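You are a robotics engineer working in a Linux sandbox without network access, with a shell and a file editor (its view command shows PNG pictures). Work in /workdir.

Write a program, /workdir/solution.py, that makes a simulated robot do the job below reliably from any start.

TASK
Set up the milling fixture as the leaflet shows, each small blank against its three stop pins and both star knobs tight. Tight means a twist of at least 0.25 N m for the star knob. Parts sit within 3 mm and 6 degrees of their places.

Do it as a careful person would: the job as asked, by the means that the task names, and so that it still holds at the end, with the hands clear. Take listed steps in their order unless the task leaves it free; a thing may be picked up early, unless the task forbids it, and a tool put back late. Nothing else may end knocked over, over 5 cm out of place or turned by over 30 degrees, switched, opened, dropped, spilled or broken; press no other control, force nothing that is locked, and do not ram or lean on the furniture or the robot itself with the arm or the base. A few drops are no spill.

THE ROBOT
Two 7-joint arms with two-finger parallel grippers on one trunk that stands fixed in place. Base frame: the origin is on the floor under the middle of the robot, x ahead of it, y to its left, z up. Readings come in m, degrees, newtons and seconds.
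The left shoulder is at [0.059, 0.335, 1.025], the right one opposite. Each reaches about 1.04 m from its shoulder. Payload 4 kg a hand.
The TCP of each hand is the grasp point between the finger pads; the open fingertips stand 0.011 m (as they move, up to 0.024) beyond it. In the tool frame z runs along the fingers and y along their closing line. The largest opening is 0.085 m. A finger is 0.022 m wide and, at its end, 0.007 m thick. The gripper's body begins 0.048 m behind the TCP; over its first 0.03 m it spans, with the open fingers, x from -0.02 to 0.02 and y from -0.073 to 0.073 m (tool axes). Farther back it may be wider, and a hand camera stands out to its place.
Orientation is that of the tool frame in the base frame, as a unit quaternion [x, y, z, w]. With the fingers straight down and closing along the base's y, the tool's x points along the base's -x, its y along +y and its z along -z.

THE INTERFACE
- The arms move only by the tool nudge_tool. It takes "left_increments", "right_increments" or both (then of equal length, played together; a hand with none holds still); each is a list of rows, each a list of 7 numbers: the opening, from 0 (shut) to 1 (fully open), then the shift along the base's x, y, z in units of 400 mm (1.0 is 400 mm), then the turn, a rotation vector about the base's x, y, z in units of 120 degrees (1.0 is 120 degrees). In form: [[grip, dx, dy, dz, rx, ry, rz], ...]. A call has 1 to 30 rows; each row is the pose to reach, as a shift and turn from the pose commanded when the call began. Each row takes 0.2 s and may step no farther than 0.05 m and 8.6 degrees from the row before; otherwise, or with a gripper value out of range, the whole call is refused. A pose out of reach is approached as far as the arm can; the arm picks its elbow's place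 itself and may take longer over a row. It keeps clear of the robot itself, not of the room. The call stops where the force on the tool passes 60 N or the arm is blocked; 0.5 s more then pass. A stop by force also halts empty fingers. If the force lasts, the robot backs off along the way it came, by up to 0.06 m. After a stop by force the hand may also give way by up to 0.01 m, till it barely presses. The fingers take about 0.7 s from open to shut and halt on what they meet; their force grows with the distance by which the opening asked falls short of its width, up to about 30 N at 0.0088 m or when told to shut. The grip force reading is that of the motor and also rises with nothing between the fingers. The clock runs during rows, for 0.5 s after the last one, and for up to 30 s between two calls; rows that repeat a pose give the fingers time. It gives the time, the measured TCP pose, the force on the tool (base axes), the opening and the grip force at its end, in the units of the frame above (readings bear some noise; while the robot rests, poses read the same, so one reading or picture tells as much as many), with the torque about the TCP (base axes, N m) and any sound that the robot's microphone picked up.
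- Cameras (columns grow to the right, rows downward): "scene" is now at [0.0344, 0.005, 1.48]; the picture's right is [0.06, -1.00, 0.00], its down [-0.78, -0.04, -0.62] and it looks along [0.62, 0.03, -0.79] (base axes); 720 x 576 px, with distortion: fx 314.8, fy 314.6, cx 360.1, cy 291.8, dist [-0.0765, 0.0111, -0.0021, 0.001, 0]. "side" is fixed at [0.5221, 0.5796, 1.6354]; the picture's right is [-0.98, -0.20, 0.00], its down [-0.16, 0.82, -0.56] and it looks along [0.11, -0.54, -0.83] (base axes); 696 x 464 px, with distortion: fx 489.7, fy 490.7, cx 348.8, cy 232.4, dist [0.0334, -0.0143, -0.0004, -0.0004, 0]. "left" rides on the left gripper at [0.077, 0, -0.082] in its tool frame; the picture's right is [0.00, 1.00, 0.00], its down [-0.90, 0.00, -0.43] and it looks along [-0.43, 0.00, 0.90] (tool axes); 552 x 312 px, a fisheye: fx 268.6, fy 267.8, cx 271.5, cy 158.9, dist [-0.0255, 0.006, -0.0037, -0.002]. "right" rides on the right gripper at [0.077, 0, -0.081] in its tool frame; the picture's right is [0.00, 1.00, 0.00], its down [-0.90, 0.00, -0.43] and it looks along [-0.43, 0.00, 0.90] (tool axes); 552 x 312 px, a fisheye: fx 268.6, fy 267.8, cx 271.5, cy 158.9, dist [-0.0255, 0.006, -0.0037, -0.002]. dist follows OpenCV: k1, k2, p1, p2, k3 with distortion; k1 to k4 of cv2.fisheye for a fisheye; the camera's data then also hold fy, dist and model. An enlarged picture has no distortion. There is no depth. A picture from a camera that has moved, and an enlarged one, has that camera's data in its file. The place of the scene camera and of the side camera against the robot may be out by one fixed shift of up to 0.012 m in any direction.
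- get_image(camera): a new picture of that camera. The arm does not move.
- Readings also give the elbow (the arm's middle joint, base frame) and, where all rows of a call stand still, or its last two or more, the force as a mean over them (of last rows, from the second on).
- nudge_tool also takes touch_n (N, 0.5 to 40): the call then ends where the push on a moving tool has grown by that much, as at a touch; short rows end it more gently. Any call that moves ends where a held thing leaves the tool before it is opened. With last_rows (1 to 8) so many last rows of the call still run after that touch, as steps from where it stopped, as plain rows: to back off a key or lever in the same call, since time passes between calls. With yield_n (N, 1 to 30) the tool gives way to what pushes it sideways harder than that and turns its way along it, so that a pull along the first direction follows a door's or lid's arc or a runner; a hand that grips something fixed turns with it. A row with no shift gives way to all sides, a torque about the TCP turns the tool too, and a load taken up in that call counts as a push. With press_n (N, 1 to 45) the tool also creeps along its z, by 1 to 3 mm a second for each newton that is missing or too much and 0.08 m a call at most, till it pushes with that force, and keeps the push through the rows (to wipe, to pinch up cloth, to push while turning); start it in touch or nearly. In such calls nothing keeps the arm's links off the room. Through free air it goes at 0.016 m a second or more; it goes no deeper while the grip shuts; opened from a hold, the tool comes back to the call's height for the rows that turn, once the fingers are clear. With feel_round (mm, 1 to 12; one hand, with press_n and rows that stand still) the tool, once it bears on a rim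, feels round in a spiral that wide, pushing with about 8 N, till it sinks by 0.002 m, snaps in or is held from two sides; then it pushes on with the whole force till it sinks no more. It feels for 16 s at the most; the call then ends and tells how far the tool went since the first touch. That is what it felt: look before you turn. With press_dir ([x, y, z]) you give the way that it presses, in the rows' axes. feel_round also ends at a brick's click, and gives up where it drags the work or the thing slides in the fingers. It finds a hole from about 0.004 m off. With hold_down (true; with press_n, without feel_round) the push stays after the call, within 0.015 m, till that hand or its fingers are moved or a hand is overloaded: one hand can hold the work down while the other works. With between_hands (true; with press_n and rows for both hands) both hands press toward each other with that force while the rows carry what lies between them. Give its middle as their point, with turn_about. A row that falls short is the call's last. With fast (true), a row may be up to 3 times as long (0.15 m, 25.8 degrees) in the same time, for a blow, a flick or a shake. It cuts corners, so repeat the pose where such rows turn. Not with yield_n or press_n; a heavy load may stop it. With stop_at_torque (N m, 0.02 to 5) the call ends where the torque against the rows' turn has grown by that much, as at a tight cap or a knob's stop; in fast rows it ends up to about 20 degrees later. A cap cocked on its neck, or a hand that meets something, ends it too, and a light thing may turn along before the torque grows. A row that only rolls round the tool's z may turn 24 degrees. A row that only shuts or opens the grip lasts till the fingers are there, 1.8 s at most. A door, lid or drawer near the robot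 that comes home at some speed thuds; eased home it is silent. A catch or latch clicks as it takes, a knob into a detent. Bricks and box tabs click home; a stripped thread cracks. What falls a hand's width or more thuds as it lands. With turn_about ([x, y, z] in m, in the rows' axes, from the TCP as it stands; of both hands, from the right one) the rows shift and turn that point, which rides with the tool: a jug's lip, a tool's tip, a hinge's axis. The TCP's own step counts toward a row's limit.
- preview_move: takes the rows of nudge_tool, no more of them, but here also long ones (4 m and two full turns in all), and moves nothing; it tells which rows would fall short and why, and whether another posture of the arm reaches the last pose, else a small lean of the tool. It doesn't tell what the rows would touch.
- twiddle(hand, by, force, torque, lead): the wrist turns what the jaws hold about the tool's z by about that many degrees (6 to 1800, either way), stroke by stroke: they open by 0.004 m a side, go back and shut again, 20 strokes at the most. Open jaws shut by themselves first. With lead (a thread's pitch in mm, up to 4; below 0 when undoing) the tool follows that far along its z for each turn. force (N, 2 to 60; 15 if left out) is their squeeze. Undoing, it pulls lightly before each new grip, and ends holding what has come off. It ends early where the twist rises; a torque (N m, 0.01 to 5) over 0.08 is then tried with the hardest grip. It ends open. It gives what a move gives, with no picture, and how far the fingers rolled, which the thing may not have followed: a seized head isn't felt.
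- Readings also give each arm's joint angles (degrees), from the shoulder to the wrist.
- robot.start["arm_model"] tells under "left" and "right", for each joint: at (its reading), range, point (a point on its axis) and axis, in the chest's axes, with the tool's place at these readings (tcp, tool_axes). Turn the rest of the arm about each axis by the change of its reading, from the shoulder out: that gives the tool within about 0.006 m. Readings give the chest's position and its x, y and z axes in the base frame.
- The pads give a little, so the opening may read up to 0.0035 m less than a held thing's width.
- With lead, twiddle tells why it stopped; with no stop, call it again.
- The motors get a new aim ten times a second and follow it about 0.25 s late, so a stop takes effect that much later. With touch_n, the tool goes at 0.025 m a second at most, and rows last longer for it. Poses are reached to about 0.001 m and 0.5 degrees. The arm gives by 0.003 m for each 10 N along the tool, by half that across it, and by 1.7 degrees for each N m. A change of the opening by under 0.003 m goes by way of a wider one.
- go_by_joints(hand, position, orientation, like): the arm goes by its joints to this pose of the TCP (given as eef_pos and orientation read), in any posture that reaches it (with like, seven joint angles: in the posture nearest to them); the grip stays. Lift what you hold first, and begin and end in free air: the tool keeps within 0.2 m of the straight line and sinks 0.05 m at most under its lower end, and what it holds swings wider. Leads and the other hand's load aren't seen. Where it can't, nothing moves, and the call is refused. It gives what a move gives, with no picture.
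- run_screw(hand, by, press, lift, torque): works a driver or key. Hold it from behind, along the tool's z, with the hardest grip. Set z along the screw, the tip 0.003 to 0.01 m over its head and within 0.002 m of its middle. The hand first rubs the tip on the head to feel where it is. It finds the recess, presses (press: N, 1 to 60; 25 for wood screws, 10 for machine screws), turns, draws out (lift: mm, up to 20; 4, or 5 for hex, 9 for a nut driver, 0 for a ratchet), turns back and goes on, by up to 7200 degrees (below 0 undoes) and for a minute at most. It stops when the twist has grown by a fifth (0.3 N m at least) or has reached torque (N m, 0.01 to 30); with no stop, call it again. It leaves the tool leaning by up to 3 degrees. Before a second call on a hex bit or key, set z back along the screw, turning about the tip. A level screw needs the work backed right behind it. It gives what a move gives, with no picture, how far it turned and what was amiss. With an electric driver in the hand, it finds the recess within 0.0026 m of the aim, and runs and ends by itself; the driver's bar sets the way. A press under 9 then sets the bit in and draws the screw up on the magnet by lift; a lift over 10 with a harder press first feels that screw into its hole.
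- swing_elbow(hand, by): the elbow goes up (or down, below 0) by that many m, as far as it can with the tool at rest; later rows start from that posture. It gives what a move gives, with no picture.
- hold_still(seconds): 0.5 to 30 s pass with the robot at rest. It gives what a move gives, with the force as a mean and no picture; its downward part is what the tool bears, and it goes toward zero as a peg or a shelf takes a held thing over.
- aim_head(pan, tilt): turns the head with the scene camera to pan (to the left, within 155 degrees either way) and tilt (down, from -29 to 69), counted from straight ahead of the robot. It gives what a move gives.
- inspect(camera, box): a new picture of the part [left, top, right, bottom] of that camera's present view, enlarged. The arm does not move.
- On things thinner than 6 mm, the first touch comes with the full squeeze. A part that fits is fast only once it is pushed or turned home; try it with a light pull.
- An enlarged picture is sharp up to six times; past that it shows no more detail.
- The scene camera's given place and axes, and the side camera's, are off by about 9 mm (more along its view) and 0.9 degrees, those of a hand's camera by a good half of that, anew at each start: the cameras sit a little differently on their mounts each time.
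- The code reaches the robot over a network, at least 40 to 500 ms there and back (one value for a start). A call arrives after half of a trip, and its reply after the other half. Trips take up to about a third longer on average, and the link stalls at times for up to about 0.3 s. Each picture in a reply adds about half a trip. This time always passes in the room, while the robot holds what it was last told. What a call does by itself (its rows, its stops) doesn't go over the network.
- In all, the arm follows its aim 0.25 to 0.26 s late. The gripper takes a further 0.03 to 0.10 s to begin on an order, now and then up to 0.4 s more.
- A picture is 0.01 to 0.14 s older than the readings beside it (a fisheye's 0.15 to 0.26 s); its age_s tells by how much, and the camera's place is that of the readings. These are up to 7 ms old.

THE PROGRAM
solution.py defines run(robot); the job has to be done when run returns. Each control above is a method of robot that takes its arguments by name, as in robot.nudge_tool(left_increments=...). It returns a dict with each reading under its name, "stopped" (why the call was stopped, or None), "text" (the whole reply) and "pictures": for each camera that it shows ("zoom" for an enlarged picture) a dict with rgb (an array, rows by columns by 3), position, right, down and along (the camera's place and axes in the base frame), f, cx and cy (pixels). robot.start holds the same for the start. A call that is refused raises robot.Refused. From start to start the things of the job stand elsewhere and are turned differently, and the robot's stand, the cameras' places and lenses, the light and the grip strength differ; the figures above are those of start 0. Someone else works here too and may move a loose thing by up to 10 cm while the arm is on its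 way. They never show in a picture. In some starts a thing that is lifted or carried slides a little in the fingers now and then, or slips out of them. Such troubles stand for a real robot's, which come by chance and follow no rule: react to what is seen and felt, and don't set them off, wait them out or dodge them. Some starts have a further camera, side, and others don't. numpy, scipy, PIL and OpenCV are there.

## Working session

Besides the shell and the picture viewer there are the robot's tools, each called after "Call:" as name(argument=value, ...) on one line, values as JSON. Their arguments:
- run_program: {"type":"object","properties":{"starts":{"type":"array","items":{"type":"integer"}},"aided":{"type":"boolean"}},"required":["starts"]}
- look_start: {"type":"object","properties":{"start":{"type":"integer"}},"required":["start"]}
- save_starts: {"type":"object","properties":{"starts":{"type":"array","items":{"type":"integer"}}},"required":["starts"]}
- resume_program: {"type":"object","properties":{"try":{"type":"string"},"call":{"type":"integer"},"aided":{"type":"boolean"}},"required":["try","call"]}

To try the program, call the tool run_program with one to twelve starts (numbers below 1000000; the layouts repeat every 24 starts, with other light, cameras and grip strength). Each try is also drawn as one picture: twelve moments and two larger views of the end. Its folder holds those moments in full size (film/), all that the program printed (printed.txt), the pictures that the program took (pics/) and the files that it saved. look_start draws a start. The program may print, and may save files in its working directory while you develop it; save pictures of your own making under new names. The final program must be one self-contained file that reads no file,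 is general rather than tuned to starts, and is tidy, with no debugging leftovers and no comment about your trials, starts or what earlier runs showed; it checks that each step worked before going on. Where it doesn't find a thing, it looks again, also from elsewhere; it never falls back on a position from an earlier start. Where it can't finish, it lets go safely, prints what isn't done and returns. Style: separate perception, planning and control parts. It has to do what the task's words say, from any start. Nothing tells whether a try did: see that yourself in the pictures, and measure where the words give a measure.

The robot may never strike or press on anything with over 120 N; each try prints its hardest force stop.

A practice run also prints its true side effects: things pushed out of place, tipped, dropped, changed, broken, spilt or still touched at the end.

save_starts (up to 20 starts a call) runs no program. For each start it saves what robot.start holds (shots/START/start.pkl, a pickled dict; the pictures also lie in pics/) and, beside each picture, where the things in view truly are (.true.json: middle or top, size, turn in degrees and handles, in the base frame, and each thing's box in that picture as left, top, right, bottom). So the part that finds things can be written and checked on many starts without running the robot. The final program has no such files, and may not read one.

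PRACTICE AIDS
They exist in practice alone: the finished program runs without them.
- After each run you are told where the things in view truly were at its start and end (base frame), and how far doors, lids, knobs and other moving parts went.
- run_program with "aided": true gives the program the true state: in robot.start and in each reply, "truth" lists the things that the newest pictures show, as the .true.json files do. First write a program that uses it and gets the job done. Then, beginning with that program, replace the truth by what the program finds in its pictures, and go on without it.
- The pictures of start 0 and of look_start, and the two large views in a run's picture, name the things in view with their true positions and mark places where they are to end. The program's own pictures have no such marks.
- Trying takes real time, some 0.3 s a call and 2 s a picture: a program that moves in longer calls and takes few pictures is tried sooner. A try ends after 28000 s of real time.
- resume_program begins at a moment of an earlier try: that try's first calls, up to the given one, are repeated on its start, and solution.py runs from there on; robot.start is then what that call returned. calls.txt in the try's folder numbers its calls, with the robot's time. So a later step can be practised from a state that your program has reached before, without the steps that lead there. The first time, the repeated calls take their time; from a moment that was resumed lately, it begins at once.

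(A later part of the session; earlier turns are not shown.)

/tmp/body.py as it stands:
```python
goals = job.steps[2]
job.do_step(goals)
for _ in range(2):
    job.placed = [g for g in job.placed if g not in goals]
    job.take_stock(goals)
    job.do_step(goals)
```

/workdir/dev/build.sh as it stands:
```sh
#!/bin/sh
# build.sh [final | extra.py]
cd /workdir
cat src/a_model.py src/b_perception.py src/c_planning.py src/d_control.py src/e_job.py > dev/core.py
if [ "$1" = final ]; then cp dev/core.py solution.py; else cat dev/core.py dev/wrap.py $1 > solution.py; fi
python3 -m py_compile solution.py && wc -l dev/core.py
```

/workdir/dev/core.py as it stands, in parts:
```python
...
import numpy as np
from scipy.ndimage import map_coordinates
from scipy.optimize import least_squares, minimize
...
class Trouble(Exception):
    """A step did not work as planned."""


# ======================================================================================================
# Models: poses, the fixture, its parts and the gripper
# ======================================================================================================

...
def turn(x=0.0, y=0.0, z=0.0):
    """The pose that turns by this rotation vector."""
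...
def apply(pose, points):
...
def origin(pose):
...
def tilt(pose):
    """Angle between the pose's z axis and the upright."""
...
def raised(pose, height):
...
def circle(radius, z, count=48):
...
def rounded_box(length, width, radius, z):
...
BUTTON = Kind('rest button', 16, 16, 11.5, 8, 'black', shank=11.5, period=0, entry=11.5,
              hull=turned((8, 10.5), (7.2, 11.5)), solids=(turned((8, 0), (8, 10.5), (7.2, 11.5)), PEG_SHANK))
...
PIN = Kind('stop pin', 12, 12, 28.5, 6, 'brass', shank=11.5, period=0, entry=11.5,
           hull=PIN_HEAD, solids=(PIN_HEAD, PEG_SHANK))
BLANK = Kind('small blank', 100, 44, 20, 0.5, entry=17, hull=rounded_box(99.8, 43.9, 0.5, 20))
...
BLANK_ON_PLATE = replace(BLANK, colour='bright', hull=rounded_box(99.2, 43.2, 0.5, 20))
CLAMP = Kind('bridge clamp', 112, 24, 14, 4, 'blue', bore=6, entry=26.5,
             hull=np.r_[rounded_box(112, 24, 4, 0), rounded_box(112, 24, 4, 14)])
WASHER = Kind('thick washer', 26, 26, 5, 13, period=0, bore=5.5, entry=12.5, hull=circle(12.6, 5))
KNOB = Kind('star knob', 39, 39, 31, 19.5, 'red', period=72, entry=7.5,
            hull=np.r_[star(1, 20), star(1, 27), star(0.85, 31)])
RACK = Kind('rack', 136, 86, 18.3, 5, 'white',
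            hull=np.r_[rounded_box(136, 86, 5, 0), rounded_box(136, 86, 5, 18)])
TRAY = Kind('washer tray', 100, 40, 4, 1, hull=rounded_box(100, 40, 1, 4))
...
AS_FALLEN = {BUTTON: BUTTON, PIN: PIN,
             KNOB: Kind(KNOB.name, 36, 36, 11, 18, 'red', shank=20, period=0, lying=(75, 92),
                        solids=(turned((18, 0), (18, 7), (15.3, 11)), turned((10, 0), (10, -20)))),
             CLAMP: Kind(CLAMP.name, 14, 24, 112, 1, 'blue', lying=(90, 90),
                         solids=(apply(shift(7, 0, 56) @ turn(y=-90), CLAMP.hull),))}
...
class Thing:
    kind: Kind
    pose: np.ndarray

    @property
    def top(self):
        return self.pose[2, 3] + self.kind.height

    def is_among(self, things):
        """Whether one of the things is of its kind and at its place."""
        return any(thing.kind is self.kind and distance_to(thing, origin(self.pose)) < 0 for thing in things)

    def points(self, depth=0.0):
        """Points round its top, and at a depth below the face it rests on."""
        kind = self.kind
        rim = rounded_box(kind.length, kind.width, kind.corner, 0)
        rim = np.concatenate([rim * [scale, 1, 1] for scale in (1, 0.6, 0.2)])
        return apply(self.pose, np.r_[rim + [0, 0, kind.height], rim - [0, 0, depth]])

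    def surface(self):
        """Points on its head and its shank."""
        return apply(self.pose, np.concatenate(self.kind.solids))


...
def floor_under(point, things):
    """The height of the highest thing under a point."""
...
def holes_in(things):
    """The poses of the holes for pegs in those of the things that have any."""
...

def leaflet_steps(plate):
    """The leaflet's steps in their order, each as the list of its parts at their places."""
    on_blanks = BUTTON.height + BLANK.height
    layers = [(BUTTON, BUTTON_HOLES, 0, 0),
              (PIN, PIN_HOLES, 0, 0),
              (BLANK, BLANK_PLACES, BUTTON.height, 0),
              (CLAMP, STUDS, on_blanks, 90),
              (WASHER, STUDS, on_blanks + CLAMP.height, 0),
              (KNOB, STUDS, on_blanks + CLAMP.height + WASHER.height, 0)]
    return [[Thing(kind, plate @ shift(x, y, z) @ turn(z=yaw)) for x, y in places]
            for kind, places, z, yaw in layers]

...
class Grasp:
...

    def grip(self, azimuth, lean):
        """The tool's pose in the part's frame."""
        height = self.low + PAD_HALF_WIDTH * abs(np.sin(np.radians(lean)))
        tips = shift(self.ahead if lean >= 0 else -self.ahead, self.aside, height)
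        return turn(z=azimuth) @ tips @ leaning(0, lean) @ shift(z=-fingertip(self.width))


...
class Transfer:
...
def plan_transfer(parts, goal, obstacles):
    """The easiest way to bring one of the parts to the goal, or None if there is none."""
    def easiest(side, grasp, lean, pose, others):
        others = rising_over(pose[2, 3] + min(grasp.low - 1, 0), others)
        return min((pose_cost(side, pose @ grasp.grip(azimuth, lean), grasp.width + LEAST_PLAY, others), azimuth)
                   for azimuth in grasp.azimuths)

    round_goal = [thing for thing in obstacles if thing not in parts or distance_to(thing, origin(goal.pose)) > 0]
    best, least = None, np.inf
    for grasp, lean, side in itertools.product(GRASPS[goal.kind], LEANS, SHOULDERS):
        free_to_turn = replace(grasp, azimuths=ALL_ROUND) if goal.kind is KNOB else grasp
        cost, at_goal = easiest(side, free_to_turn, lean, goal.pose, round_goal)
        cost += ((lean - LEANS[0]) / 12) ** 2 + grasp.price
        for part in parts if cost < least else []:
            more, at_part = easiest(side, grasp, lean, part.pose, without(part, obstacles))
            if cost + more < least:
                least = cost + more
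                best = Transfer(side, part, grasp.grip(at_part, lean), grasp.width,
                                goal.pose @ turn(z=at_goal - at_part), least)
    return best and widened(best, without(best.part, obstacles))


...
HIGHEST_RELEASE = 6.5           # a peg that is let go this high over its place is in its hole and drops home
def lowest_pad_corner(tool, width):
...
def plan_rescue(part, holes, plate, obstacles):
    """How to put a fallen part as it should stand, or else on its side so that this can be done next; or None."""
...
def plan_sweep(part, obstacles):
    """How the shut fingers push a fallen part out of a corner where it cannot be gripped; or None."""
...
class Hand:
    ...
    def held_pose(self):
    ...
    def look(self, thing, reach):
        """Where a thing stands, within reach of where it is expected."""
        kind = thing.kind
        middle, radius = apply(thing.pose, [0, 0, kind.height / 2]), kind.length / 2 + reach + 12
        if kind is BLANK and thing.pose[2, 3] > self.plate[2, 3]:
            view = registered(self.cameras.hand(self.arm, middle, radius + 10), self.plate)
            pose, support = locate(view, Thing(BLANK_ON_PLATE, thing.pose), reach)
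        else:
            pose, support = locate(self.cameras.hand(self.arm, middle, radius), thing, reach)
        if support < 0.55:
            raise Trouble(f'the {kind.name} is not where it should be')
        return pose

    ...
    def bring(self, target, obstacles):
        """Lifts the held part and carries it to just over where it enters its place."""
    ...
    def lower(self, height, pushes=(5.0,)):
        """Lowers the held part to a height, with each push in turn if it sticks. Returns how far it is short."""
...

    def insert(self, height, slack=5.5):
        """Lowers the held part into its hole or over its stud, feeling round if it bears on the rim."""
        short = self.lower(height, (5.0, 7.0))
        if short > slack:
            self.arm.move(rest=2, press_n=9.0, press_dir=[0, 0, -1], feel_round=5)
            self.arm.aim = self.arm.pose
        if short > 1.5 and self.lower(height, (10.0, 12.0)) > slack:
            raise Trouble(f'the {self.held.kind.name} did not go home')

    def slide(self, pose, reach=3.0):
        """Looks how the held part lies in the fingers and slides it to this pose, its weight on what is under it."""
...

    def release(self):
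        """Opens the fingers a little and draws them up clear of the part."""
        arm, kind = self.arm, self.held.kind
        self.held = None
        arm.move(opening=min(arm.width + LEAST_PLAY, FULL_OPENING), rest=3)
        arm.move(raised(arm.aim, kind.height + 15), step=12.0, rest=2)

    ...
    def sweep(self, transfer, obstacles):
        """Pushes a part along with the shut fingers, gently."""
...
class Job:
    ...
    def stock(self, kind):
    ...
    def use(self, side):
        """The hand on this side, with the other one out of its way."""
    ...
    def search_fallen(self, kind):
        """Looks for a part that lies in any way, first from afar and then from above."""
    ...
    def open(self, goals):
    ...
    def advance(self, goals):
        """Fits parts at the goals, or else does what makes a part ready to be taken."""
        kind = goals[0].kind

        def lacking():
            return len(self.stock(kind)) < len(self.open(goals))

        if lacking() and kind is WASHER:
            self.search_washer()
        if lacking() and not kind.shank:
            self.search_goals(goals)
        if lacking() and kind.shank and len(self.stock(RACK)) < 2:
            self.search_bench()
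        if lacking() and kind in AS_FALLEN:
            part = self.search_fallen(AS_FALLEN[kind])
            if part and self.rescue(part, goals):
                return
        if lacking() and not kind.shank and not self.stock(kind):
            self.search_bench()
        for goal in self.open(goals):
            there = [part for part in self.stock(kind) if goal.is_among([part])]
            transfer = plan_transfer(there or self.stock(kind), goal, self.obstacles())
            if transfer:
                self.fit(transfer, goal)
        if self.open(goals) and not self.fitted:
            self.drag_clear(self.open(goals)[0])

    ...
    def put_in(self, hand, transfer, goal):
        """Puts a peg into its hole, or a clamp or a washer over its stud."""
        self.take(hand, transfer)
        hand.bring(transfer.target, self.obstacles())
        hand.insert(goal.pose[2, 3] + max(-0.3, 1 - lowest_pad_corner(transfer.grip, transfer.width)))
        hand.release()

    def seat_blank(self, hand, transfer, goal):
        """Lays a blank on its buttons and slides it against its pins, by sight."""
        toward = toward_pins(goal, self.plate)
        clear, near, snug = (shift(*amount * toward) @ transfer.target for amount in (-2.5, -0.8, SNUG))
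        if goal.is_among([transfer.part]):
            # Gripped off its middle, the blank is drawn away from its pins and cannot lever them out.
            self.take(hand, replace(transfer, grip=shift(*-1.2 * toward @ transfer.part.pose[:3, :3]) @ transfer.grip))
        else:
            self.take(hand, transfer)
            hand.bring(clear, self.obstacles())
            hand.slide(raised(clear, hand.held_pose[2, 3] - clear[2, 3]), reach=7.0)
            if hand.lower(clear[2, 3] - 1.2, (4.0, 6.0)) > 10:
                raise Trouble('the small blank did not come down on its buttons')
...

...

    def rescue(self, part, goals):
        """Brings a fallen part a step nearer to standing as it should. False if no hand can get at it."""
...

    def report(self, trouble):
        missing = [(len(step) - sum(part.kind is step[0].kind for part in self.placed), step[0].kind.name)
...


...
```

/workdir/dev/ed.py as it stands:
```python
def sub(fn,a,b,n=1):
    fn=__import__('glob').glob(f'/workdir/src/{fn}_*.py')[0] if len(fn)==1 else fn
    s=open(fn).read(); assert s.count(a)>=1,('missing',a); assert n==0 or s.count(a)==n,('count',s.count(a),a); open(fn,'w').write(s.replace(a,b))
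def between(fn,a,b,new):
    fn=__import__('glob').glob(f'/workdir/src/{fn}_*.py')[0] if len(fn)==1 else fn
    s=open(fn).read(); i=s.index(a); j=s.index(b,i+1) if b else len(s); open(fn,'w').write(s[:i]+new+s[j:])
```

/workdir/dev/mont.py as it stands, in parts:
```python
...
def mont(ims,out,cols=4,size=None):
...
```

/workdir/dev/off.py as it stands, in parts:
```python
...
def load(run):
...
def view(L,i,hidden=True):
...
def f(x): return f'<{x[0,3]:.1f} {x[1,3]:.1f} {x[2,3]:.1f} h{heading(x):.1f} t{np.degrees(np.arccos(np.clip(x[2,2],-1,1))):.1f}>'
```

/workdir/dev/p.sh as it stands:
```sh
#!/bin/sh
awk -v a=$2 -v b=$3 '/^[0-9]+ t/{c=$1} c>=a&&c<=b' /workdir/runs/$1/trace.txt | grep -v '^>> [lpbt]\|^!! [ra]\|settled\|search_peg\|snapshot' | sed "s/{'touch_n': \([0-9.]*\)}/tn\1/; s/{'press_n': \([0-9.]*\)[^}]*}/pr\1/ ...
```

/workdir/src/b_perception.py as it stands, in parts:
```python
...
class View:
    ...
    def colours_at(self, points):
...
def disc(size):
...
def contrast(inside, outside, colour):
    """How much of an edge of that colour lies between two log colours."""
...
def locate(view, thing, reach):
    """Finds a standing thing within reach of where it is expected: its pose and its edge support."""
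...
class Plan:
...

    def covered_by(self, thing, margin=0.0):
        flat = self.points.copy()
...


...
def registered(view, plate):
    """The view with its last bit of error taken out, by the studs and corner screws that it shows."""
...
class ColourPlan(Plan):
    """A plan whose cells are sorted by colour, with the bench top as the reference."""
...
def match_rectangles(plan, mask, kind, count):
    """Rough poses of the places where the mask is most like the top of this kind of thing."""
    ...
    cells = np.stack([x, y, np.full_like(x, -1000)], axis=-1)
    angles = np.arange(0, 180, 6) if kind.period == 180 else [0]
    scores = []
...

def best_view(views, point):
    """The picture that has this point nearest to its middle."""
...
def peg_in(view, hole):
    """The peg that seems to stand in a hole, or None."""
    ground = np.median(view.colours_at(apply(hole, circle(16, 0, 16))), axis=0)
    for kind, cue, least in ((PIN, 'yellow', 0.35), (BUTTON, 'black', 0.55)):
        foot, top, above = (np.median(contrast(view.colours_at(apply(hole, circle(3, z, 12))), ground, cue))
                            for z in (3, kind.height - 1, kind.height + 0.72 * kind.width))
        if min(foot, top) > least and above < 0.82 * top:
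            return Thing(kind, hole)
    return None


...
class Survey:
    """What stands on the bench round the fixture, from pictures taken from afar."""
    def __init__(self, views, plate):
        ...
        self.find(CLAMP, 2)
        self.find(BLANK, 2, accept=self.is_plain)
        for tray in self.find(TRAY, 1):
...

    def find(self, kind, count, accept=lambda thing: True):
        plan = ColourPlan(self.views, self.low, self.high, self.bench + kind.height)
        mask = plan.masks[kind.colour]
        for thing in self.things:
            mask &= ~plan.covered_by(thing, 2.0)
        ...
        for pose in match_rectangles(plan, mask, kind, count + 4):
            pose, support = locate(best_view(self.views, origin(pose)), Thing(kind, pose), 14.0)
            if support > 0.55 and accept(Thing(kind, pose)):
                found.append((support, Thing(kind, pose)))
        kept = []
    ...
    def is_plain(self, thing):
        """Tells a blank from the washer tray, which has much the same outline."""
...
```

```bash
cd /workdir/dev; python3 - <<'E'
from ed import *
sub('b','''        mask = plan.masks[kind.colour]
        for thing in self.things:''','''        too_large = cv2.morphologyEx(np.uint8(plan.seen & ~plan.masks['bench']), cv2.MORPH_OPEN, disc(170 / plan.pitch))
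        mask = plan.masks[kind.colour] & (too_large == 0)
        for thing in self.things:''')
sub('b','np.arange(0, 180, 6) if','np.arange(0, 180, 3) if')
E
./build.sh; python3 - < surv2.py | sed 's/s0\./s./g; s/f0\./f./g; s/ | [a-z ]\{4,5\} / |/g' > /tmp/o.txt; grep -c . /tmp/o.txt; grep '!!\|f\.[4-9]\|d1[0-9]\|d2\|r[2-9]' /tmp/o.txt; grep -v '\[6, 6\]' /tmp/o.txt; python3 - <<'E'
from off import *
import time
D=pickle.load(open('/tmp/surveys.pkl','rb')); L=D['82']; t=time.process_time(); Survey([view(L,0),view(L,1)],L['plate']); print(time.process_time()-t)
E
```

```text
1853 dev/core.py
43
  4 |r1 s.78 d 4 f.0 |r1 s.91 d 9 f.0 |r1 s.81 d 3 f.0 |r1 s1.00 d 1 f.5 |r0 s.88 d 0 f.6 [6, 6]
  0 |r1 s.74 d 5 f.0 |r1 s.83 d 7 f.0 |r1 s.79 d 2 f.0 |r1 s1.00 d 1 f.5 |r0 s.93 d 1 f.6 [6, 6]
  1 |r1 s.91 d 7 f.0 |r1 s.82 d 6 f.0 |r1 s.80 d15 f.0 |r1 s1.00 d 1 f.5 |r0 s.92 d 1 f.7 [6, 6]
  3 |r1 s.91 d 2 f.0 |r1 s.83 d 9 f.0 |r1 s.79 d10 f.0 |r1 s1.00 d 1 f.6 |r0 s.87 d 1 f.6 [6, 6]
  5 |r1 s.80 d 4 f.0 |r1 s.78 d 7 f.0 |r1 s.81 d 4 f.0 |r1 s1.00 d 1 f.5 |r0 s.91 d 1 f.5 [6, 6]
  8 |r1 s.87 d 5 f.0 |r1 s.79 d 8 f.0 |r1 s.81 d 2 f.0 |r1 s1.00 d 2 f.6 |r0 s.90 d 2 f.6 [6, 6]
  9 |r1 s.90 d 6 f.0 |r1 s.92 d 7 f.0 |r1 s.82 d 3 f.0 |r1 s1.00 d 1 f.6 |r0 s.88 d 1 f.7 [6, 6]
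 10 |r1 s.93 d 6 f.0 |r1 s.94 d 6 f.0 |r1 s.83 d11 f.0 |r1 s1.00 d 1 f.6 |r0 s.91 d 2 f.6 [6, 6]
 11 |r1 s.89 d 7 f.0 |r1 s.83 d 7 f.0 |r1 s.83 d 2 f.0 |r1 s1.00 d 1 f.6 |r0 s.90 d 1 f.7 [6, 6]
 27 |r1 s.82 d 2 f.0 |r1 s.83 d 8 f.0 |r1 s.81 d11 f.0 |r1 s1.00 d 2 f.6 |r0 s.89 d 1 f.6 [6, 6]
 28 |r1 s.78 d11 f.0 |r1 s.91 d 9 f.0 |r1 s.83 d 3 f.0 |r1 s1.00 d 1 f.6 |r0 s.88 d 1 f.6 [6, 6]
  7 |r1 s.87 d 1 f.0 |r1 s.93 d 7 f.0 |r1 s.81 d 2 f.0 |r2 s1.00 d 1 f.6 |r0 s.94 d 0 f.5 [6, 6]
  2 |r1 s.84 d 9 f.0 |r1 s.78 d 8 f.0 |r1 s.80 d14 f.0 |r1 s1.00 d 1 f.6 |r0 s.90 d 0 f.8 [6, 6]
  6 |r1 s.80 d 3 f.0 |r1 s.83 d 7 f.0 |r1 s.82 d 3 f.0 |r1 s1.00 d 1 f.7 |r0 s.92 d 1 f.6 [6, 6]
 24 |r1 s.86 d 5 f.0 |r1 s.86 d 7 f.0 |r1 s.81 d 2 f.0 |r1 s1.00 d 1 f.6 |r0 s.93 d 1 f.6 [6, 6]
 25 |r1 s.87 d 9 f.0 |r1 s.83 d 7 f.0 |r1 s.82 d 3 f.0 |r1 s1.00 d 1 f.6 |r0 s.91 d 1 f.6 [6, 6]
 26 |r1 s.92 d 5 f.0 |r1 s.79 d 7 f.0 |r1 s.82 d 3 f.0 |r1 s1.00 d 2 f.5 |r0 s.88 d 1 f.6 [6, 6]
 29 |r1 s.78 d 3 f.0 |r1 s.78 d 7 f.0 |r1 s.81 d11 f.0 |r1 s1.00 d 1 f.6 |r0 s.91 d 1 f.6 [6, 6]
 30 |r1 s.95 d 5 f.0 |r1 s.83 d 7 f.0 |r1 s.81 d 3 f.0 |r1 s1.00 d 1 f.5 |r0 s.90 d 1 f.7 [6, 6]
 33 |r1 s.90 d 2 f.0 |r1 s.92 d 6 f.0 |r1 s.79 d 2 f.0 |r1 s1.00 d 1 f.5 |r0 s.87 d 1 f.6 [6, 6]
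 49 |r1 s.91 d 9 f.0 |r1 s.83 d 6 f.0 |r1 s.81 d16 f.4 |r1 s1.00 d 1 f.6 |r0 s.90 d 1 f.6 [6, 6]
 50 |r1 s.87 d10 f.0 |r1 s.79 d 6 f.0 |r1 s.79 d 2 f.0 |r1 s1.00 d 1 f.6 |r0 s.89 d 1 f.6 [6, 6]
 51 |r1 s.87 d 1 f.0 |r1 s.83 d 6 f.0 |r1 s.81 d12 f.0 |r1 s1.00 d 1 f.5 |r0 s.89 d 1 f.6 [6, 6]
 52 |r1 s.79 d12 f.0 |r1 s.90 d 9 f.0 |r1 s.83 d 3 f.0 |r1 s1.00 d 1 f.6 |r0 s.90 d 0 f.6 [6, 6]
 53 |r1 s.79 d 3 f.0 |r1 s.78 d 7 f.0 |r1 s.82 d11 f.0 |r1 s1.00 d 1 f.6 |r0 s.91 d 1 f.7 [6, 6]
 54 |r1 s.87 d 1 f.0 |r1 s.83 d 6 f.0 |r1 s.81 d 3 f.0 |r2 s1.00 d 1 f.5 |r0 s.92 d 1 f.5 [6, 6]
 55 |r1 s.77 d13 f.0 |r1 s.93 d 7 f.0 |r1 s.81 d 2 f.0 |r2 s1.00 d 1 f.7 |r0 s.91 d 0 f.8 [6, 6]
 56 |r1 s.94 d 9 f.0 |r1 s.83 d 7 f.0 |r1 s.82 d 1 f.0 |r1 s1.00 d 1 f.5 |r0 s.87 d 1 f.6 [6, 6]
 57 |r1 s.91 d 4 f.0 |r1 s.92 d 6 f.0 |r1 s.83 d 3 f.0 |r1 s1.00 d 1 f.5 |r0 s.90 d 1 f.6 [6, 6]
 58 |r1 s.91 d 5 f.0 |r1 s.90 d 6 f.0 |r1 s.81 d11 f.0 |r1 s1.00 d 2 f.5 |r0 s.88 d 2 f.6 [6, 6]
 59 |r1 s.92 d 6 f.0 |r1 s.83 d 7 f.0 |r1 s.79 d 3 f.0 |r1 s1.00 d 1 f.5 |r0 s.89 d 1 f.5 [6, 6]
 72 |r1 s.85 d 6 f.0 |r1 s.83 d 7 f.0 |r1 s.81 d 2 f.0 |r1 s1.00 d 1 f.6 |r0 s.93 d 1 f.5 [6, 6]
 73 |r1 s.93 d 1 f.0 |r1 s.82 d 6 f.0 |r1 s.83 d 2 f.0 |r1 s1.00 d 1 f.6 |r0 s.92 d 1 f.8 [6, 6]
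 74 |r1 s.89 d 4 f.0 |r1 s.79 d 6 f.0 |r1 s.71 d 2 f.0 |r1 s1.00 d 1 f.5 |r0 s.92 d 1 f.6 [6, 6]
 75 |r1 s.87 d 1 f.0 |r1 s.83 d 6 f.0 |r1 s.81 d12 f.0 |r1 s1.00 d 1 f.5 |r0 s.89 d 1 f.6 [6, 6]
 76 |r1 s.78 d11 f.0 |r1 s.89 d 9 f.0 |r1 s.81 d14 f.0 |r1 s1.00 d 2 f.6 |r0 s.88 d 1 f.6 [6, 6]
 77 |r1 s.81 d 3 f.0 |r1 s.78 d 7 f.0 |r1 s.83 d 3 f.0 |r1 s1.00 d 1 f.6 |r0 s.90 d 1 f.6 [6, 6]
 78 |r1 s.76 d 2 f.0 |r1 s.83 d 6 f.0 |r1 s.83 d 3 f.0 |r1 s1.00 d 1 f.6 |r0 s.92 d 2 f.6 [6, 6]
 79 |r1 s.80 d 1 f.0 |r1 s.95 d 7 f.0 |r1 s.81 d 2 f.0 |r1 s1.00 d 1 f.6 |r0 s.93 d 0 f.6 [6, 6]
 80 |r1 s.93 d 5 f.0 |r1 s.83 d 7 f.0 |r1 s.81 d 1 f.0 |r1 s1.00 d 1 f.6 |r0 s.90 d 1 f.7 [6, 6]
 81 |r1 s.90 d 6 f.0 |r1 s.92 d 5 f.0 |r1 s.81 d 2 f.0 |r1 s1.00 d 1 f.6 |r0 s.88 d 1 f.7 [6, 6]
 82 |r1 s.93 d 5 f.0 |r1 s.94 d 6 f.0 |r1 s.81 d14 f.0 |r1 s1.00 d 1 f.6 |r0 s.90 d 2 f.6 [6, 6]
 83 |r1 s.86 d 5 f.0 |r1 s.83 d 6 f.0 |r1 s.83 d 2 f.0 |r1 s1.00 d 1 f.6 |r0 s.91 d 1 f.6 [6, 6]
4.269753259
```

```bash
cd /workdir/dev; python3 - <<'E'
from ed import *
sub('b','''        too_large = cv2.morphologyEx(np.uint8(plan.seen & ~plan.masks['bench']), cv2.MORPH_OPEN, disc(170 / plan.pitch))
        mask = plan.masks[kind.colour] & (too_large == 0)
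''','''        mask = plan.masks[kind.colour] & ~plan.wider_than(170, plan.seen & ~plan.masks['bench'])
''')
sub('b','''    def covered_by(self''','''    def wider_than(self, width, mask):
        """The parts of the mask that hold a disc this wide, if it goes on in the same way beyond the plan."""
        radius = int(width / 2 / self.pitch)
        middles = distance_transform_edt(np.pad(mask, radius, mode='edge')) > radius
        return middles.any() & (distance_transform_edt(~middles) <= radius)[radius:-radius, radius:-radius]

    def covered_by(self''')
sub('a','import map_coordinates','import distance_transform_edt, map_coordinates')
sub('b','np.arange(0, 180, 3) if','np.arange(0, 180, 6) if')
E
./build.sh; python3 - < surv2.py | sed 's/s0\./s./g; s/f0\./f./g; s/ | [a-z ]\{4,5\} / |/g' > /tmp/o.txt; grep -c . /tmp/o.txt; grep '!!\|f\.[4-9]\|r[3-9]' /tmp/o.txt | head; grep -v '\[6, 6\]' /tmp/o.txt; python3 - <<'E'
from off import *
import time
D=pickle.load(open('/tmp/surveys.pkl','rb')); O=[]
for s in ('82','49','1'):
    L=D[s]; t=time.process_time(); S=Survey([view(L,0),view(L,1)],L['plate']); print(time.process_time()-t)
    plan=ColourPlan(S.views,S.low,S.high,S.bench+14); M=np.dstack([plan.masks['grey']*100,plan.masks['bench']*80,plan.masks['blue']*255]).astype('u1')
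    M=cv2.resize(M,None,fx=4,fy=4,interpolation=0)
    for p in match_rectangles(plan,plan.masks['blue'],CLAMP,2):
        pts=((apply(p,rounded_box(112,24,4,0))[:,:2]-plan.low)*2+2).astype('i4'); cv2.polylines(M,[pts],True,(255,255,0)); c=pts.mean(0).astype(int)
        O.append(M[c[1]-150:c[1]+150,c[0]-150:c[0]+150].copy()); print(f(p),end=' ')
    print([f(t.pose) for t in S.things if t.kind is CLAMP])
mont(O,'/tmp/m0.png',6,250)
E
```

```text
1858 dev/core.py
43
  0 |r1 s.74 d 5 f.0 |r1 s.83 d 7 f.0 |r1 s.79 d 2 f.0 |r1 s1.00 d 1 f.5 |r0 s.93 d 1 f.0 [6, 6]
  1 |r1 s.91 d 7 f.0 |r1 s.82 d 6 f.0 |r1 s.80 d18 f.0 |r1 s1.00 d 1 f.5 |r0 s.92 d 1 f.0 [6, 6]
  9 |r1 s.90 d 6 f.0 |r1 s.92 d 7 f.0 |r1 s.81 d 3 f.0 |r1 s1.00 d 1 f.5 |r0 s.88 d 1 f.7 [6, 6]
 11 |r1 s.89 d 5 f.0 |r1 s.83 d 7 f.0 |r1 s.83 d 2 f.0 |r1 s1.00 d 1 f.6 |r0 s.90 d 1 f.7 [6, 6]
  6 |r1 s.80 d 3 f.0 |r1 s.83 d 7 f.0 |r1 s.81 d 3 f.0 |r1 s1.00 d 1 f.7 |r0 s.92 d 1 f.0 [6, 6]
 26 |r1 s.92 d 6 f.0 |r1 s.79 d 7 f.0 |r1 s.82 d 3 f.0 |r1 s1.00 d 2 f.5 |r0 s.88 d 1 f.0 [6, 6]
 52 |r1 s.79 d12 f.0 |r1 s.90 d 9 f.0 |r1 s.83 d 3 f.0 |r1 s1.00 d 1 f.6 |r0 s.89 d 0 f.0 [6, 6]
 59 |r1 s.92 d 6 f.0 |r1 s.83 d 7 f.0 |r1 s.79 d14 f.0 |r1 s1.00 d 1 f.5 |r0 s.89 d 1 f.7 [6, 6]
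 81 |r1 s.90 d 6 f.0 |r1 s.92 d 5 f.0 |r1 s.81 d14 f.0 |r1 s1.00 d 1 f.5 |r0 s.88 d 1 f.7 [6, 6]
 83 |r1 s.86 d 5 f.0 |r1 s.83 d 6 f.0 |r1 s.83 d15 f.0 |r1 s1.00 d 1 f.5 |r0 s.91 d 1 f.7 [6, 6]
2.980585999
<778.8 349.1 740.4 h24.0 t0.0> <730.8 -210.9 740.4 h6.0 t0.0> ['<732.5 -212.5 740.4 h3.6 t0.0>', '<791.6 354.0 740.4 h23.9 t0.0>']
2.9496307089999996
<752.6 302.7 740.1 h24.0 t0.0> <898.6 -213.3 740.1 h162.0 t0.0> ['<902.1 -214.2 740.1 h164.1 t0.0>', '<754.2 303.1 740.1 h24.9 t0.0>']
2.760463069
<743.9 298.1 740.3 h24.0 t0.0> <885.9 -209.9 740.3 h162.0 t0.0> ['<902.7 -215.3 740.3 h164.0 t0.0>', '<755.7 302.4 740.3 h24.8 t0.0>']
```

View /tmp/m0.png

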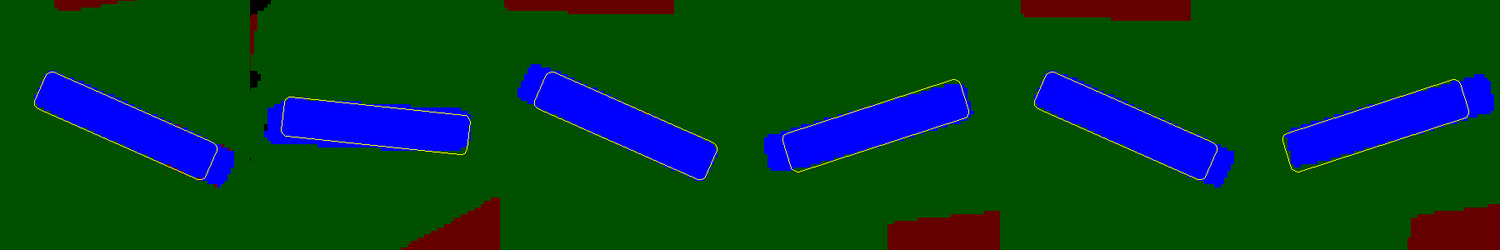

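```bash
cd /workdir/dev; python3 - <<'E'
from ed import *
sub('b','Thing(kind, pose), 14.0)','Thing(kind, pose), 20.0)')
sub('b','''        self.find(BLANK, 2, accept=self.is_plain)''','''        self.find(BLANK, 2)''')
sub('b','''    def find(self, kind, count, accept=lambda thing: True):''','''    def find(self, kind, count):''')
sub('b','''            if support > 0.55 and accept(Thing(kind, pose)):
''','''            if support > 0.55 and (kind is not BLANK or support > 0.75 and self.is_plain(Thing(kind, pose))):
''')
sub('b','''    ground = np.median(view.colours_at(apply(hole, circle(16, 0, 16))), axis=0)
    for kind, cue, least in ((PIN, 'yellow', 0.35), (BUTTON, 'black', 0.55)):
        foot, top, above = (np.median(contrast(view.colours_at(apply(hole, circle(3, z, 12))), ground, cue))
                            for z in (3, kind.height - 1, kind.height + 0.72 * kind.width))
        if min(foot, top) > least and above < 0.82 * top:
            return Thing(kind, hole)
    return None
''','''    ground = np.median(view.colours_at(apply(hole, circle(16, 0, 16))), axis=0)
    for kind, cue, least in ((PIN, 'yellow', 0.35), (BUTTON, 'black', 0.55)):
        foot, top, above = (np.median(contrast(view.colours_at(apply(hole, circle(3, z, 12))), ground, cue))
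                            for z in (3, kind.height - 1, kind.height + 0.72 * kind.width))
        if min(foot, top) > least and (above < 0.82 * top or locate(view, Thing(kind, hole), 3.0)[1] > 0.85):
            return Thing(kind, hole)
    return None
''')
E
./build.sh; python3 - < surv2.py | sed 's/s0\./s./g; s/f0\./f./g; s/ | [a-z ]\{4,5\} / |/g' > /tmp/o.txt; grep '!!\|s\.[0-6]\|r[3-9]' /tmp/o.txt | head; grep -v '\[6, 6\]' /tmp/o.txt; cat pegstat.py | head -40; python3 - <<'E'
from off import *
L=load('/workdir/runs/029_start82'); vs=[view(L,i) for i in range(16,24)]
S=Survey(vs,L['plate']); print([(k.name,sum(t.kind is k for t in S.things)) for k in (RACK,BUTTON,PIN,KNOB,CLAMP,BLANK,TRAY)])
for h in holes_in([t for t in S.things if t.kind is RACK]):
    v=best_view(S.views,origin(h)); print([round(locate(v,Thing(k,h),3.)[1],2) for k in (PIN,BUTTON)],end='')
E
```

```text
1858 dev/core.py
from off import *
import glob
rows=[]
for d in sorted(glob.glob('../runs/01[158]*')+glob.glob('../runs/008*')):
    try: L=load(d)
    except Exception as e: continue
    if not L.get('plate') is not None or len(L['views'])<16: continue
    idx=[i for i in range(12,min(17,len(L['views'])-1)) if L['views'][i][3]=='scene' and L['views'][i+1][3]=='scene']
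    if not idx or L['views'][0][3]!='scene' or L['views'][3][3]=='scene': continue
    i=idx[-1]
    vs=[view(L,i,False),view(L,i+1,False)]; S=Survey(vs,L['plate']); out={'b':[], 'p':[]}
    for rack in [t for t in S.things if t.kind is RACK]:
        for hole in holes_in([rack]):
            v=best_view(vs,origin(hole)); ground=np.median(v.colours_at(apply(hole,circle(16,0,16))),axis=0)
            for kind,cue,least in ((PIN,'yellow',0.35),(BUTTON,'black',0.55)):
                c=[np.median(contrast(v.colours_at(apply(hole,circle(3,z,12))),ground,cue)) for z in (3,kind.height-1,kind.height+0.72*kind.width,kind.height+kind.width)]
                if min(c[:2])>least: out['p' if kind is PIN else 'b'].append(c); break
    print(d[8:],*[f'{k}{len(x)} min foot/top {np.min(x,0)[:2]} max ratio {np.max(np.array(x)[:,2:]/np.array(x)[:,1:2],0)}' for k,x in out.items() if x])
[('rack', 2), ('rest button', 4), ('stop pin', 6), ('star knob', 2), ('bridge clamp', 2), ('small blank', 2), ('washer tray', 1)]
[np.float64(0.71), np.float64(0.79)][np.float64(0.71), np.float64(0.93)][np.float64(0.67), np.float64(0.88)][np.float64(0.6), np.float64(1.0)][np.float64(0.69), np.float64(0.82)][np.float64(0.64), np.float64(1.0)][np.float64(1.0), np.float64(0.49)][np.float64(1.0), np.float64(0.64)][np.float64(1.0), np.float64(0.6)][np.float64(1.0), np.float64(0.82)][np.float64(1.0), np.float64(0.67)][np.float64(1.0), np.float64(0.64)]
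```

```bash
cd /workdir/dev; python3 - <<'E'
from ed import *
sub('b','''        if min(foot, top) > least and (above < 0.82 * top or locate(view, Thing(kind, hole), 3.0)[1] > 0.85):
            return Thing(kind, hole)
''','''        peg = Thing(kind, hole)
        if min(foot, top) > least and (locate(view, peg, 3.0)[1] > 0.7 if from_above else above < 0.82 * top):
            return peg
''')
sub('b','''    """The peg that seems to stand in a hole, or None."""
''','''    """The peg that seems to stand in a hole, by its colour and by its height or outline; or None."""
    ray = origin(view.pose) - origin(hole)
    from_above = ray[2] > 1.7 * np.hypot(*ray[:2])
''')
sub('e','''            part = self.search_fallen(AS_FALLEN[kind])
            if part and self.rescue(part, goals):
                return
''','''            part = self.search_fallen(AS_FALLEN[kind])
            if part and stands_in(part, self.free_holes(goals)):
                filled = [goal for goal in goals if goal.is_among([part])]
                self.placed += filled
                self.loose += [] if filled else [part]
            elif part and self.rescue(part, goals):
                return
''')
between('e','    def rescue(self','    def report(self','''    def free_holes(self, goals):
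        """The empty holes, at the goals and in the racks, that can take a peg."""
        holes = holes_in(self.stock(RACK)) + [goal.pose for goal in goals] if goals[0].kind.shank else []
        return [hole for hole in holes if floor_under(origin(hole), self.obstacles()) < hole[2, 3] + 2]

    def rescue(self, part, goals):
        """Brings a fallen part a step nearer to standing as it should. False if no hand can get at it."""
        obstacles, holes = self.obstacles(), self.free_holes(goals)
        self.fallen = [part]
        transfer = plan_rescue(part, holes, self.plate, obstacles)
        if transfer is None:
            transfer = plan_sweep(part, obstacles)
            if transfer:
                self.use(transfer.side).sweep(transfer, self.obstacles())
            return transfer is not None
        hand, part = self.use(transfer.side), Thing(part.kind, transfer.target)
        hand.grip(transfer, self.obstacles())
        hand.bring(part.pose, obstacles)
        if stands_in(part, holes, HIGHEST_RELEASE):
            hand.insert(part.pose[2, 3], slack=2.5)
            self.fitted = [goal for goal in goals if goal.is_among([part])]
        else:
            hand.lower(part.pose[2, 3])
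        hand.release()
        self.emptied = []
        return True

''')
sub('a','''def leaflet_steps(plate):''','''def stands_in(peg, holes, within=3.5):
    return tilt(peg.pose) < 1 and any(np.linalg.norm(origin(hole) - origin(peg.pose)) < within for hole in holes)


def leaflet_steps(plate):''')
sub('c','''        cost, at_goal = easiest(side, free_to_turn, lean, goal.pose, round_goal)
''','''        target = raised(goal.pose, grasp.drop)
        cost, at_goal = easiest(side, free_to_turn, lean, target, round_goal)
''')
sub('c','''                                goal.pose @ turn(z=at_goal - at_part), least)''','''                                target @ turn(z=at_goal - at_part), least)''')
sub('c','''    def grip(self, azimuth, lean):''','''    @property
    def drop(self):
        """How high over its place the part is let go, where the pads reach below it."""
        return max(0.0, 1.2 - self.low)

    def grip(self, azimuth, lean):''')
sub('e','''        hand.insert(goal.pose[2, 3] + max(-0.3, 1 - lowest_pad_corner(transfer.grip, transfer.width)))
''','''        if goal.kind is WASHER:
            with contextlib.suppress(NotSeen):
                hand.hover(transfer.target)
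        hand.insert(transfer.target[2, 3] - 0.3, slack=2.0 if goal.kind is WASHER else 5.5)
''')
sub('d','def insert(self, height, slack=5.5):','def insert(self, height, slack):')
sub('e','''            hand.slide(raised(clear, hand.held_pose[2, 3] - clear[2, 3]), reach=7.0)
''','''            hand.hover(clear, reach=7.0)
''')
sub('d','''    def release(self):''','''    def hover(self, pose, reach=3.0):
        """Brings the held part, by sight and at its present height, exactly over this pose."""
        self.slide(raised(pose, self.held_pose[2, 3] - pose[2, 3]), reach)

    def release(self):''')
sub('d','''        if kind is BLANK and thing.pose[2, 3] > self.plate[2, 3]:
            view = registered(self.cameras.hand(self.arm, middle, radius + 10), self.plate)
            pose, support = locate(view, Thing(BLANK_ON_PLATE, thing.pose), reach)
        else:
            pose, support = locate(self.cameras.hand(self.arm, middle, radius), thing, reach)
        if support < 0.55:
            raise Trouble(''','''        if kind in (BLANK, WASHER) and thing.pose[2, 3] > self.plate[2, 3]:
            view = registered(self.cameras.hand(self.arm, middle, 72 + reach), self.plate)
            pose, support = locate(view, Thing(BLANK_ON_PLATE if kind is BLANK else kind, thing.pose), reach)
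        else:
            pose, support = locate(self.cameras.hand(self.arm, middle, kind.length / 2 + reach + 12), thing, reach)
        if support < 0.55:
            raise NotSeen(''')
sub('d','''        middle, radius = apply(thing.pose, [0, 0, kind.height / 2]), kind.length / 2 + reach + 12
''','''        middle = apply(thing.pose, [0, 0, kind.height / 2])
''')
sub('a','''    """A step did not work as planned."""
''','''    """A step did not work as planned."""


class NotSeen(Trouble):
    """A thing does not show where it was expected."""
''')
E
./build.sh; cat resume.py; grep -n "snapshot" ../runs/029_start74/trace.txt | sed -n 22,32p; sed -n 310,322p ../runs/029_start74/calls.txt | cut -c1-80
```

```text
1888 dev/core.py
"""resume.py RUN:CALL ... [body.py] : builds solution.py that restores the job's state (snapshot just after, else before CALL) and runs body (job, robot in scope)"""
import sys,pickle,base64,os,textwrap,re
from off import load
S={}; body="for goals in job.steps:\n    if job.open(goals): job.do_step(goals)\n"
for a in sys.argv[1:]:
    if a.endswith('.py'): body=open(a).read(); continue
    r,call=a.split(':'); call=int(call); d='/workdir/runs/'+r; L=load(d)
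    k=min([c for c in L['snap'] if call<=c<=call+3] or [max(c for c in L['snap'] if c<=call)])
    t=float(re.search(rf'^{call} t(\S+)',open(d+'/trace.txt').read(),re.M)[1])
    S[t]=dict(plate=L['plate'],mounts=L['mounts'],lenses=L['lenses'],call=call,**L['snap'][k])
open('/tmp/extra.py','w').write(f"def _main(robot):\n    S = _pk.loads(__import__('base64').b64decode({base64.b64encode(pickle.dumps(S))!r}))\n    job = _restore(robot, S[min(S, key=lambda t: abs(t - robot.start['t']))])\n"+textwrap.indent(body,'    '))
os.system('/workdir/dev/build.sh /tmp/extra.py')
506:## snapshot 255 13 0
525:## snapshot 265 13 0
527:## snapshot 265 13 0
585:## snapshot 292 14 0
587:## snapshot 292 14 0
611:## snapshot 303 14 1
637:## snapshot 318 16 0
639:## snapshot 318 16 0
671:## snapshot 332 16 1
707:## snapshot 354 17 0
740:## snapshot 381 17 0
310 554.7 s nudge_tool
311 555.9 s nudge_tool
312 559.3 s nudge_tool
313 560.6 s nudge_tool
314 562.2 s nudge_tool
315 566.6 s nudge_tool
316 566.7 s inspect
317 566.8 s inspect
318 570.4 s inspect
319 574.4 s nudge_tool
320 574.5 s inspect
321 576.3 s nudge_tool
322 577.7 s nudge_tool
```

```bash
cd /workdir/dev; echo "job.do_step(job.steps[4])" > /tmp/body.py; for s in 73 81 82; do grep -B12 "put_in.*washer" ../runs/029_start$s/trace.txt | grep -E "^[0-9]+ t|snapshot" | head -4 | cut -c1-40; done;  python3 resume.py 029_start74:315 /tmp/body.py
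```

```text
272 t550.9 r  n3 g31 d[0. 0. 0.]  <692.2
273 t552.7 r  n5 g31 d[ 0.  0. 29.]  <69
274 t557.3 r  n19 g31 d[-192.  -482.5  1
## snapshot 277 16 0
283 t620.2 r  n3 g31 d[0. 0. 0.]  <694.8
284 t622.2 r  n5 g31 d[ 0.  0. 29.]  <69
285 t627.1 r  n19 g31 d[-193.8 -484.8  1
## snapshot 288 16 0
1888 dev/core.py
```

Call:
resume_program(try="029_start74", call=315, aided=true)

```text
start 74: the program ran to its end; ended at 617 s after 34 calls; force stops 0; side effects: none; picture: runs/030_start74/film.png
truly, at the start (base frame, m): rest button middle [0.577, 0.335, 0.759], turned -82.0 degrees; rest button middle [0.583, 0.29, 0.759], turned -82.0 degrees; rest button middle [0.59, 0.244, 0.759], turned -82.0 degrees; rest button middle [0.622, 0.342, 0.759], turned -82.0 degrees; rest button middle [0.629, 0.296, 0.759], turned -82.0 degrees; rest button middle [0.635, 0.251, 0.759], turned -82.0 degrees; stop pin middle [0.564, -0.178, 0.767], turned -76.0 degrees; stop pin middle [0.575, -0.223, 0.767], turned -76.0 degrees; stop pin middle [0.586, -0.268, 0.767], turned -76.0 degrees; stop pin middle [0.608, -0.167, 0.767], turned -76.0 degrees; stop pin middle [0.62, -0.212, 0.767], turned -76.0 degrees; stop pin middle [0.631, -0.256, 0.767], turned -76.0 degrees; small blank middle [0.772, 0.183, 0.75], turned -91.0 degrees; bridge clamp middle [0.766, 0.341, 0.747], turned 30.0 degrees; thick washer middle [0.553, 0.047, 0.754], turned -92.0 degrees; small blank middle [0.773, -0.157, 0.75], turned -105.0 degrees
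truly, at the end (base frame, m): rest button middle [0.723, 0.094, 0.765], turned -106.0 degrees; rest button middle [0.723, -0.014, 0.765], turned -61.0 degrees; rest button middle [0.755, 0.0, 0.764], turned -119.0 degrees; rest button middle [0.689, 0.08, 0.765], turned -90.0 degrees; rest button middle [0.755, 0.08, 0.765], turned -105.0 degrees; rest button middle [0.689, 0.0, 0.765], turned -61.0 degrees; stop pin middle [0.782, -0.004, 0.773], turned -59.0 degrees; stop pin middle [0.689, 0.112, 0.773], turned -45.0 degrees; stop pin middle [0.689, -0.032, 0.773], turned -21.0 degrees; stop pin middle [0.759, 0.112, 0.773], turned -35.0 degrees; stop pin middle [0.782, 0.084, 0.773], turned -72.0 degrees; stop pin middle [0.759, -0.032, 0.773], turned -75.0 degrees; small blank middle [0.726, -0.004, 0.786], turned -90.0 degrees; bridge clamp middle [0.756, 0.039, 0.803], turned -90.0 degrees; thick washer middle [0.757, 0.04, 0.812], turned -121.0 degrees; small blank middle [0.726, 0.084, 0.786], turned -90.0 degrees
real 66s cpu 4s
```

```bash
cd /workdir/dev; ./p.sh 030_start74 316 348 160 | grep -v "^>> [gfs]\|survey" | grep -v " g39\| g3[23]"; python3 lk.py 030_start74:0,1,2,3
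```

```text
 truth B [0.723, 0.094, 0.765] yaw -106.0 tilt 0 
 truth B [0.723, -0.014, 0.765] yaw -61.0 tilt 0 
 truth B [0.755, 0.0, 0.764] yaw -119.0 tilt 0 
 truth B [0.689, 0.08, 0.765] yaw -90.0 tilt 0 
 truth B [0.755, 0.08, 0.765] yaw -105.0 tilt 0 
 truth B [0.689, 0.0, 0.765] yaw -61.0 tilt 0 
 truth P [0.782, -0.004, 0.773] yaw -59.0 tilt 1 
 truth P [0.689, 0.112, 0.773] yaw -45.0 tilt 0 
 truth P [0.689, -0.032, 0.773] yaw -21.0 tilt 0 
 truth P [0.759, 0.112, 0.773] yaw -35.0 tilt 0 
 truth P [0.782, 0.084, 0.773] yaw -72.0 tilt 3 
 truth P [0.759, -0.032, 0.773] yaw -75.0 tilt 0 
 truth small blank [0.726, -0.004, 0.786] yaw -90.0 tilt 0 
 truth bridge clamp [0.756, 0.039, 0.803] yaw -90.0 tilt 0 
 truth thick washer [0.553, 0.047, 0.754] yaw -92.0 tilt 0 
 truth small blank [0.726, 0.084, 0.786] yaw -90.0 tilt 0 
 = locate view0 thick washer<551.2 46.7 751.9 h88.3 t0.0> 7.00 -> (<551.1 46.9 751.9 h88.3 t0.0>, 0.78) 0.0s
320 l n3 g0 d[0. 0. 0.] <546.0 47.5 774.7 h-1.3 t22.0> F [-0.1 -0.1 0. ] T [0.0, 0.02, 0.02] w26.1/28 
321 l n3 g0 d[0. 0. 8.] <546.3 47.6 783.2 h-1.4 t22.0> F [-0.4 0.1 -0.6] T [0.04, -0.02, 0.02] w26.1/28 
 truth thick washer [0.553, 0.047, 0.763] yaw -92.0 tilt 1 
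322 l n12 g0 d[205. -5.1 78.1] <751.4 42.2 862.3 h-29.8 t22.1> F [ 0.3 0.1 -0.5] T [-0.04, 0.0, 0.02] w26.1/29 
 truth thick washer [0.757, 0.039, 0.842] yaw -120.0 tilt 1 
323 l n4 g0 d[-0. 0. -9.1] tn4.0 <751.5 41.8 851.9 h-29.8 t22.0> F [-1.1 -0.1 -0.3] T [0.02, -0.01, 0.04] w26.1/29 
 truth thick washer [0.757, 0.039, 0.832] yaw -120.0 tilt 1 
324 l n2 g0 d[-0.2 0.5 0.8] <751.5 41.8 853.1 h-29.8 t22.1> F [-0.3 0.5 -0.5] T [-0.03, 0.0, 0.0] w26.1/30 
>> hover <755.7 39.9 814.6 h60.1 t0.0>
 = registered [0.2 0. ]
 = locate view1 thick washer<756.0 39.3 830.3 h60.3 t0.0> 3.00 -> (<755.7 38.7 830.3 h60.3 t0.0>, 0.64) 0.0s
326 l n4 g0 d[-0. 1. -0.1] <751.6 42.9 853.0 h-30.3 t22.0> F [0.1 0.4 0.1] T [0.0, 0.0, -0.01] w26.1/28 
>> insert 814.32
327 l n9 g0 d[ 0. 0. -15.9] tn5.0 <751.1 43.2 837.5 h-30.3 t22.0> F [ 0.2 0. -0.2] T [0.04, 0.03, 0.03] w26.1/29 
 truth thick washer [0.757, 0.04, 0.817] yaw -121.0 tilt 1 
 = lower 814.32 (5.00, 7.00) -> 0.40 0.0s
 truth thick washer [0.757, 0.04, 0.812] yaw -121.0 tilt 0 
 = locate view2 thick washer<549.5 -11.3 751.9 h88.3 t0.0> 7.00 -> (<549.1 -11.2 751.9 h88.3 t0.0>, 0.69) 0.0s
334 l n3 g0 d[0. 0. 0.] <543.7 -10.9 775.6 h-1.4 t22.1> F [-0.1 -0. 0.7] T [0.01, 0.0, 0.0] w26.0/29 
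335 l n3 g0 d[0. 0. 8.] <543.3 -11.1 783.4 h-1.4 t22.1> F [ 0. -0.3 -0.8] T [0.01, -0.01, -0.03] w26.0/29 
336 l n10 g0 d[143.4 53.6 79.4] <687.7 42.2 862.2 h-29.7 t22.0> F [ 0.4 0.1 -0.1] T [-0.01, 0.01, 0.01] w26.0/29 
337 l n3 g0 d[-0.1 0. -8.9] tn4.0 <686.9 42.5 853.1 h-29.7 t22.0> F [ 1.1 -0.2 0.1] T [-0.03, 0.02, 0.01] w26.0/29 
338 l n2 g0 d[ 0.1 -0. 0.6] <686.9 42.6 854.4 h-29.7 t22.0> F [-0.7 0. 0.1] T [0.05, -0.01, -0.01] w26.0/29 
>> hover <691.7 39.8 814.6 h60.1 t0.0>
 = registered [0.4 0.1]
 = locate view3 thick washer<691.5 39.9 830.7 h60.2 t0.0> 3.00 -> (<691.6 39.2 830.7 h60.2 t0.0>, 0.73) 0.0s
340 l n4 g0 d[0.1 0.5 0. ] <686.9 42.6 854.1 h-30.3 t22.0> F [ 0.1 0.3 -0.1] T [0.04, -0.01, -0.01] w26.0/29 
341 l n4 g0 d[ 0.1 0.5 -0. ] <686.9 43.5 854.3 h-29.8 t22.0> F [ 0.1 -0. -0.2] T [-0.01, -0.02, 0.02] w26.0/28 
>> insert 814.32
342 l n9 g0 d[ 0. 0. -16.3] tn5.0 <687.2 43.3 838.7 h-29.8 t22.0> F [ 0. -0.2 0. ] T [-0.01, -0.02, -0.03] w26.0/29 
 = lower 814.32 (5.00, 7.00) -> 0.68 0.0s
346 lgo_by_joints n1 g0 d[0 0 0] <499.9 450.1 999.8 h15.1 t14.9> F [ 0.3 -0.8 0.3] T [0.01, -0.02, 0.0] w32.8/0 q [-15, 12, 0, 103, 0, 49, 0] 
 = locate view6 thick washer<755.7 39.9 810.4 h0.1 t0.0> 3.00 -> (<755.5 39.8 810.4 h0.1 t0.0>, 0.69) 0.0s
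 = locate view6 thick washer<691.7 39.8 810.4 h0.1 t0.0> 3.00 -> (<692.2 39.4 810.4 h0.1 t0.0>, 0.64) 0.0s

0 <551.1 46.9 751.9 h88.3 t0.0> 0.7685185185185185
1 <755.5 38.6 830.3 h60.3 t0.0> 0.6363636363636364
2 <549.1 -11.2 751.9 h88.3 t0.0> 0.6759259259259259
3 <691.2 39.1 830.7 h60.2 t0.0> 0.7272727272727273
```

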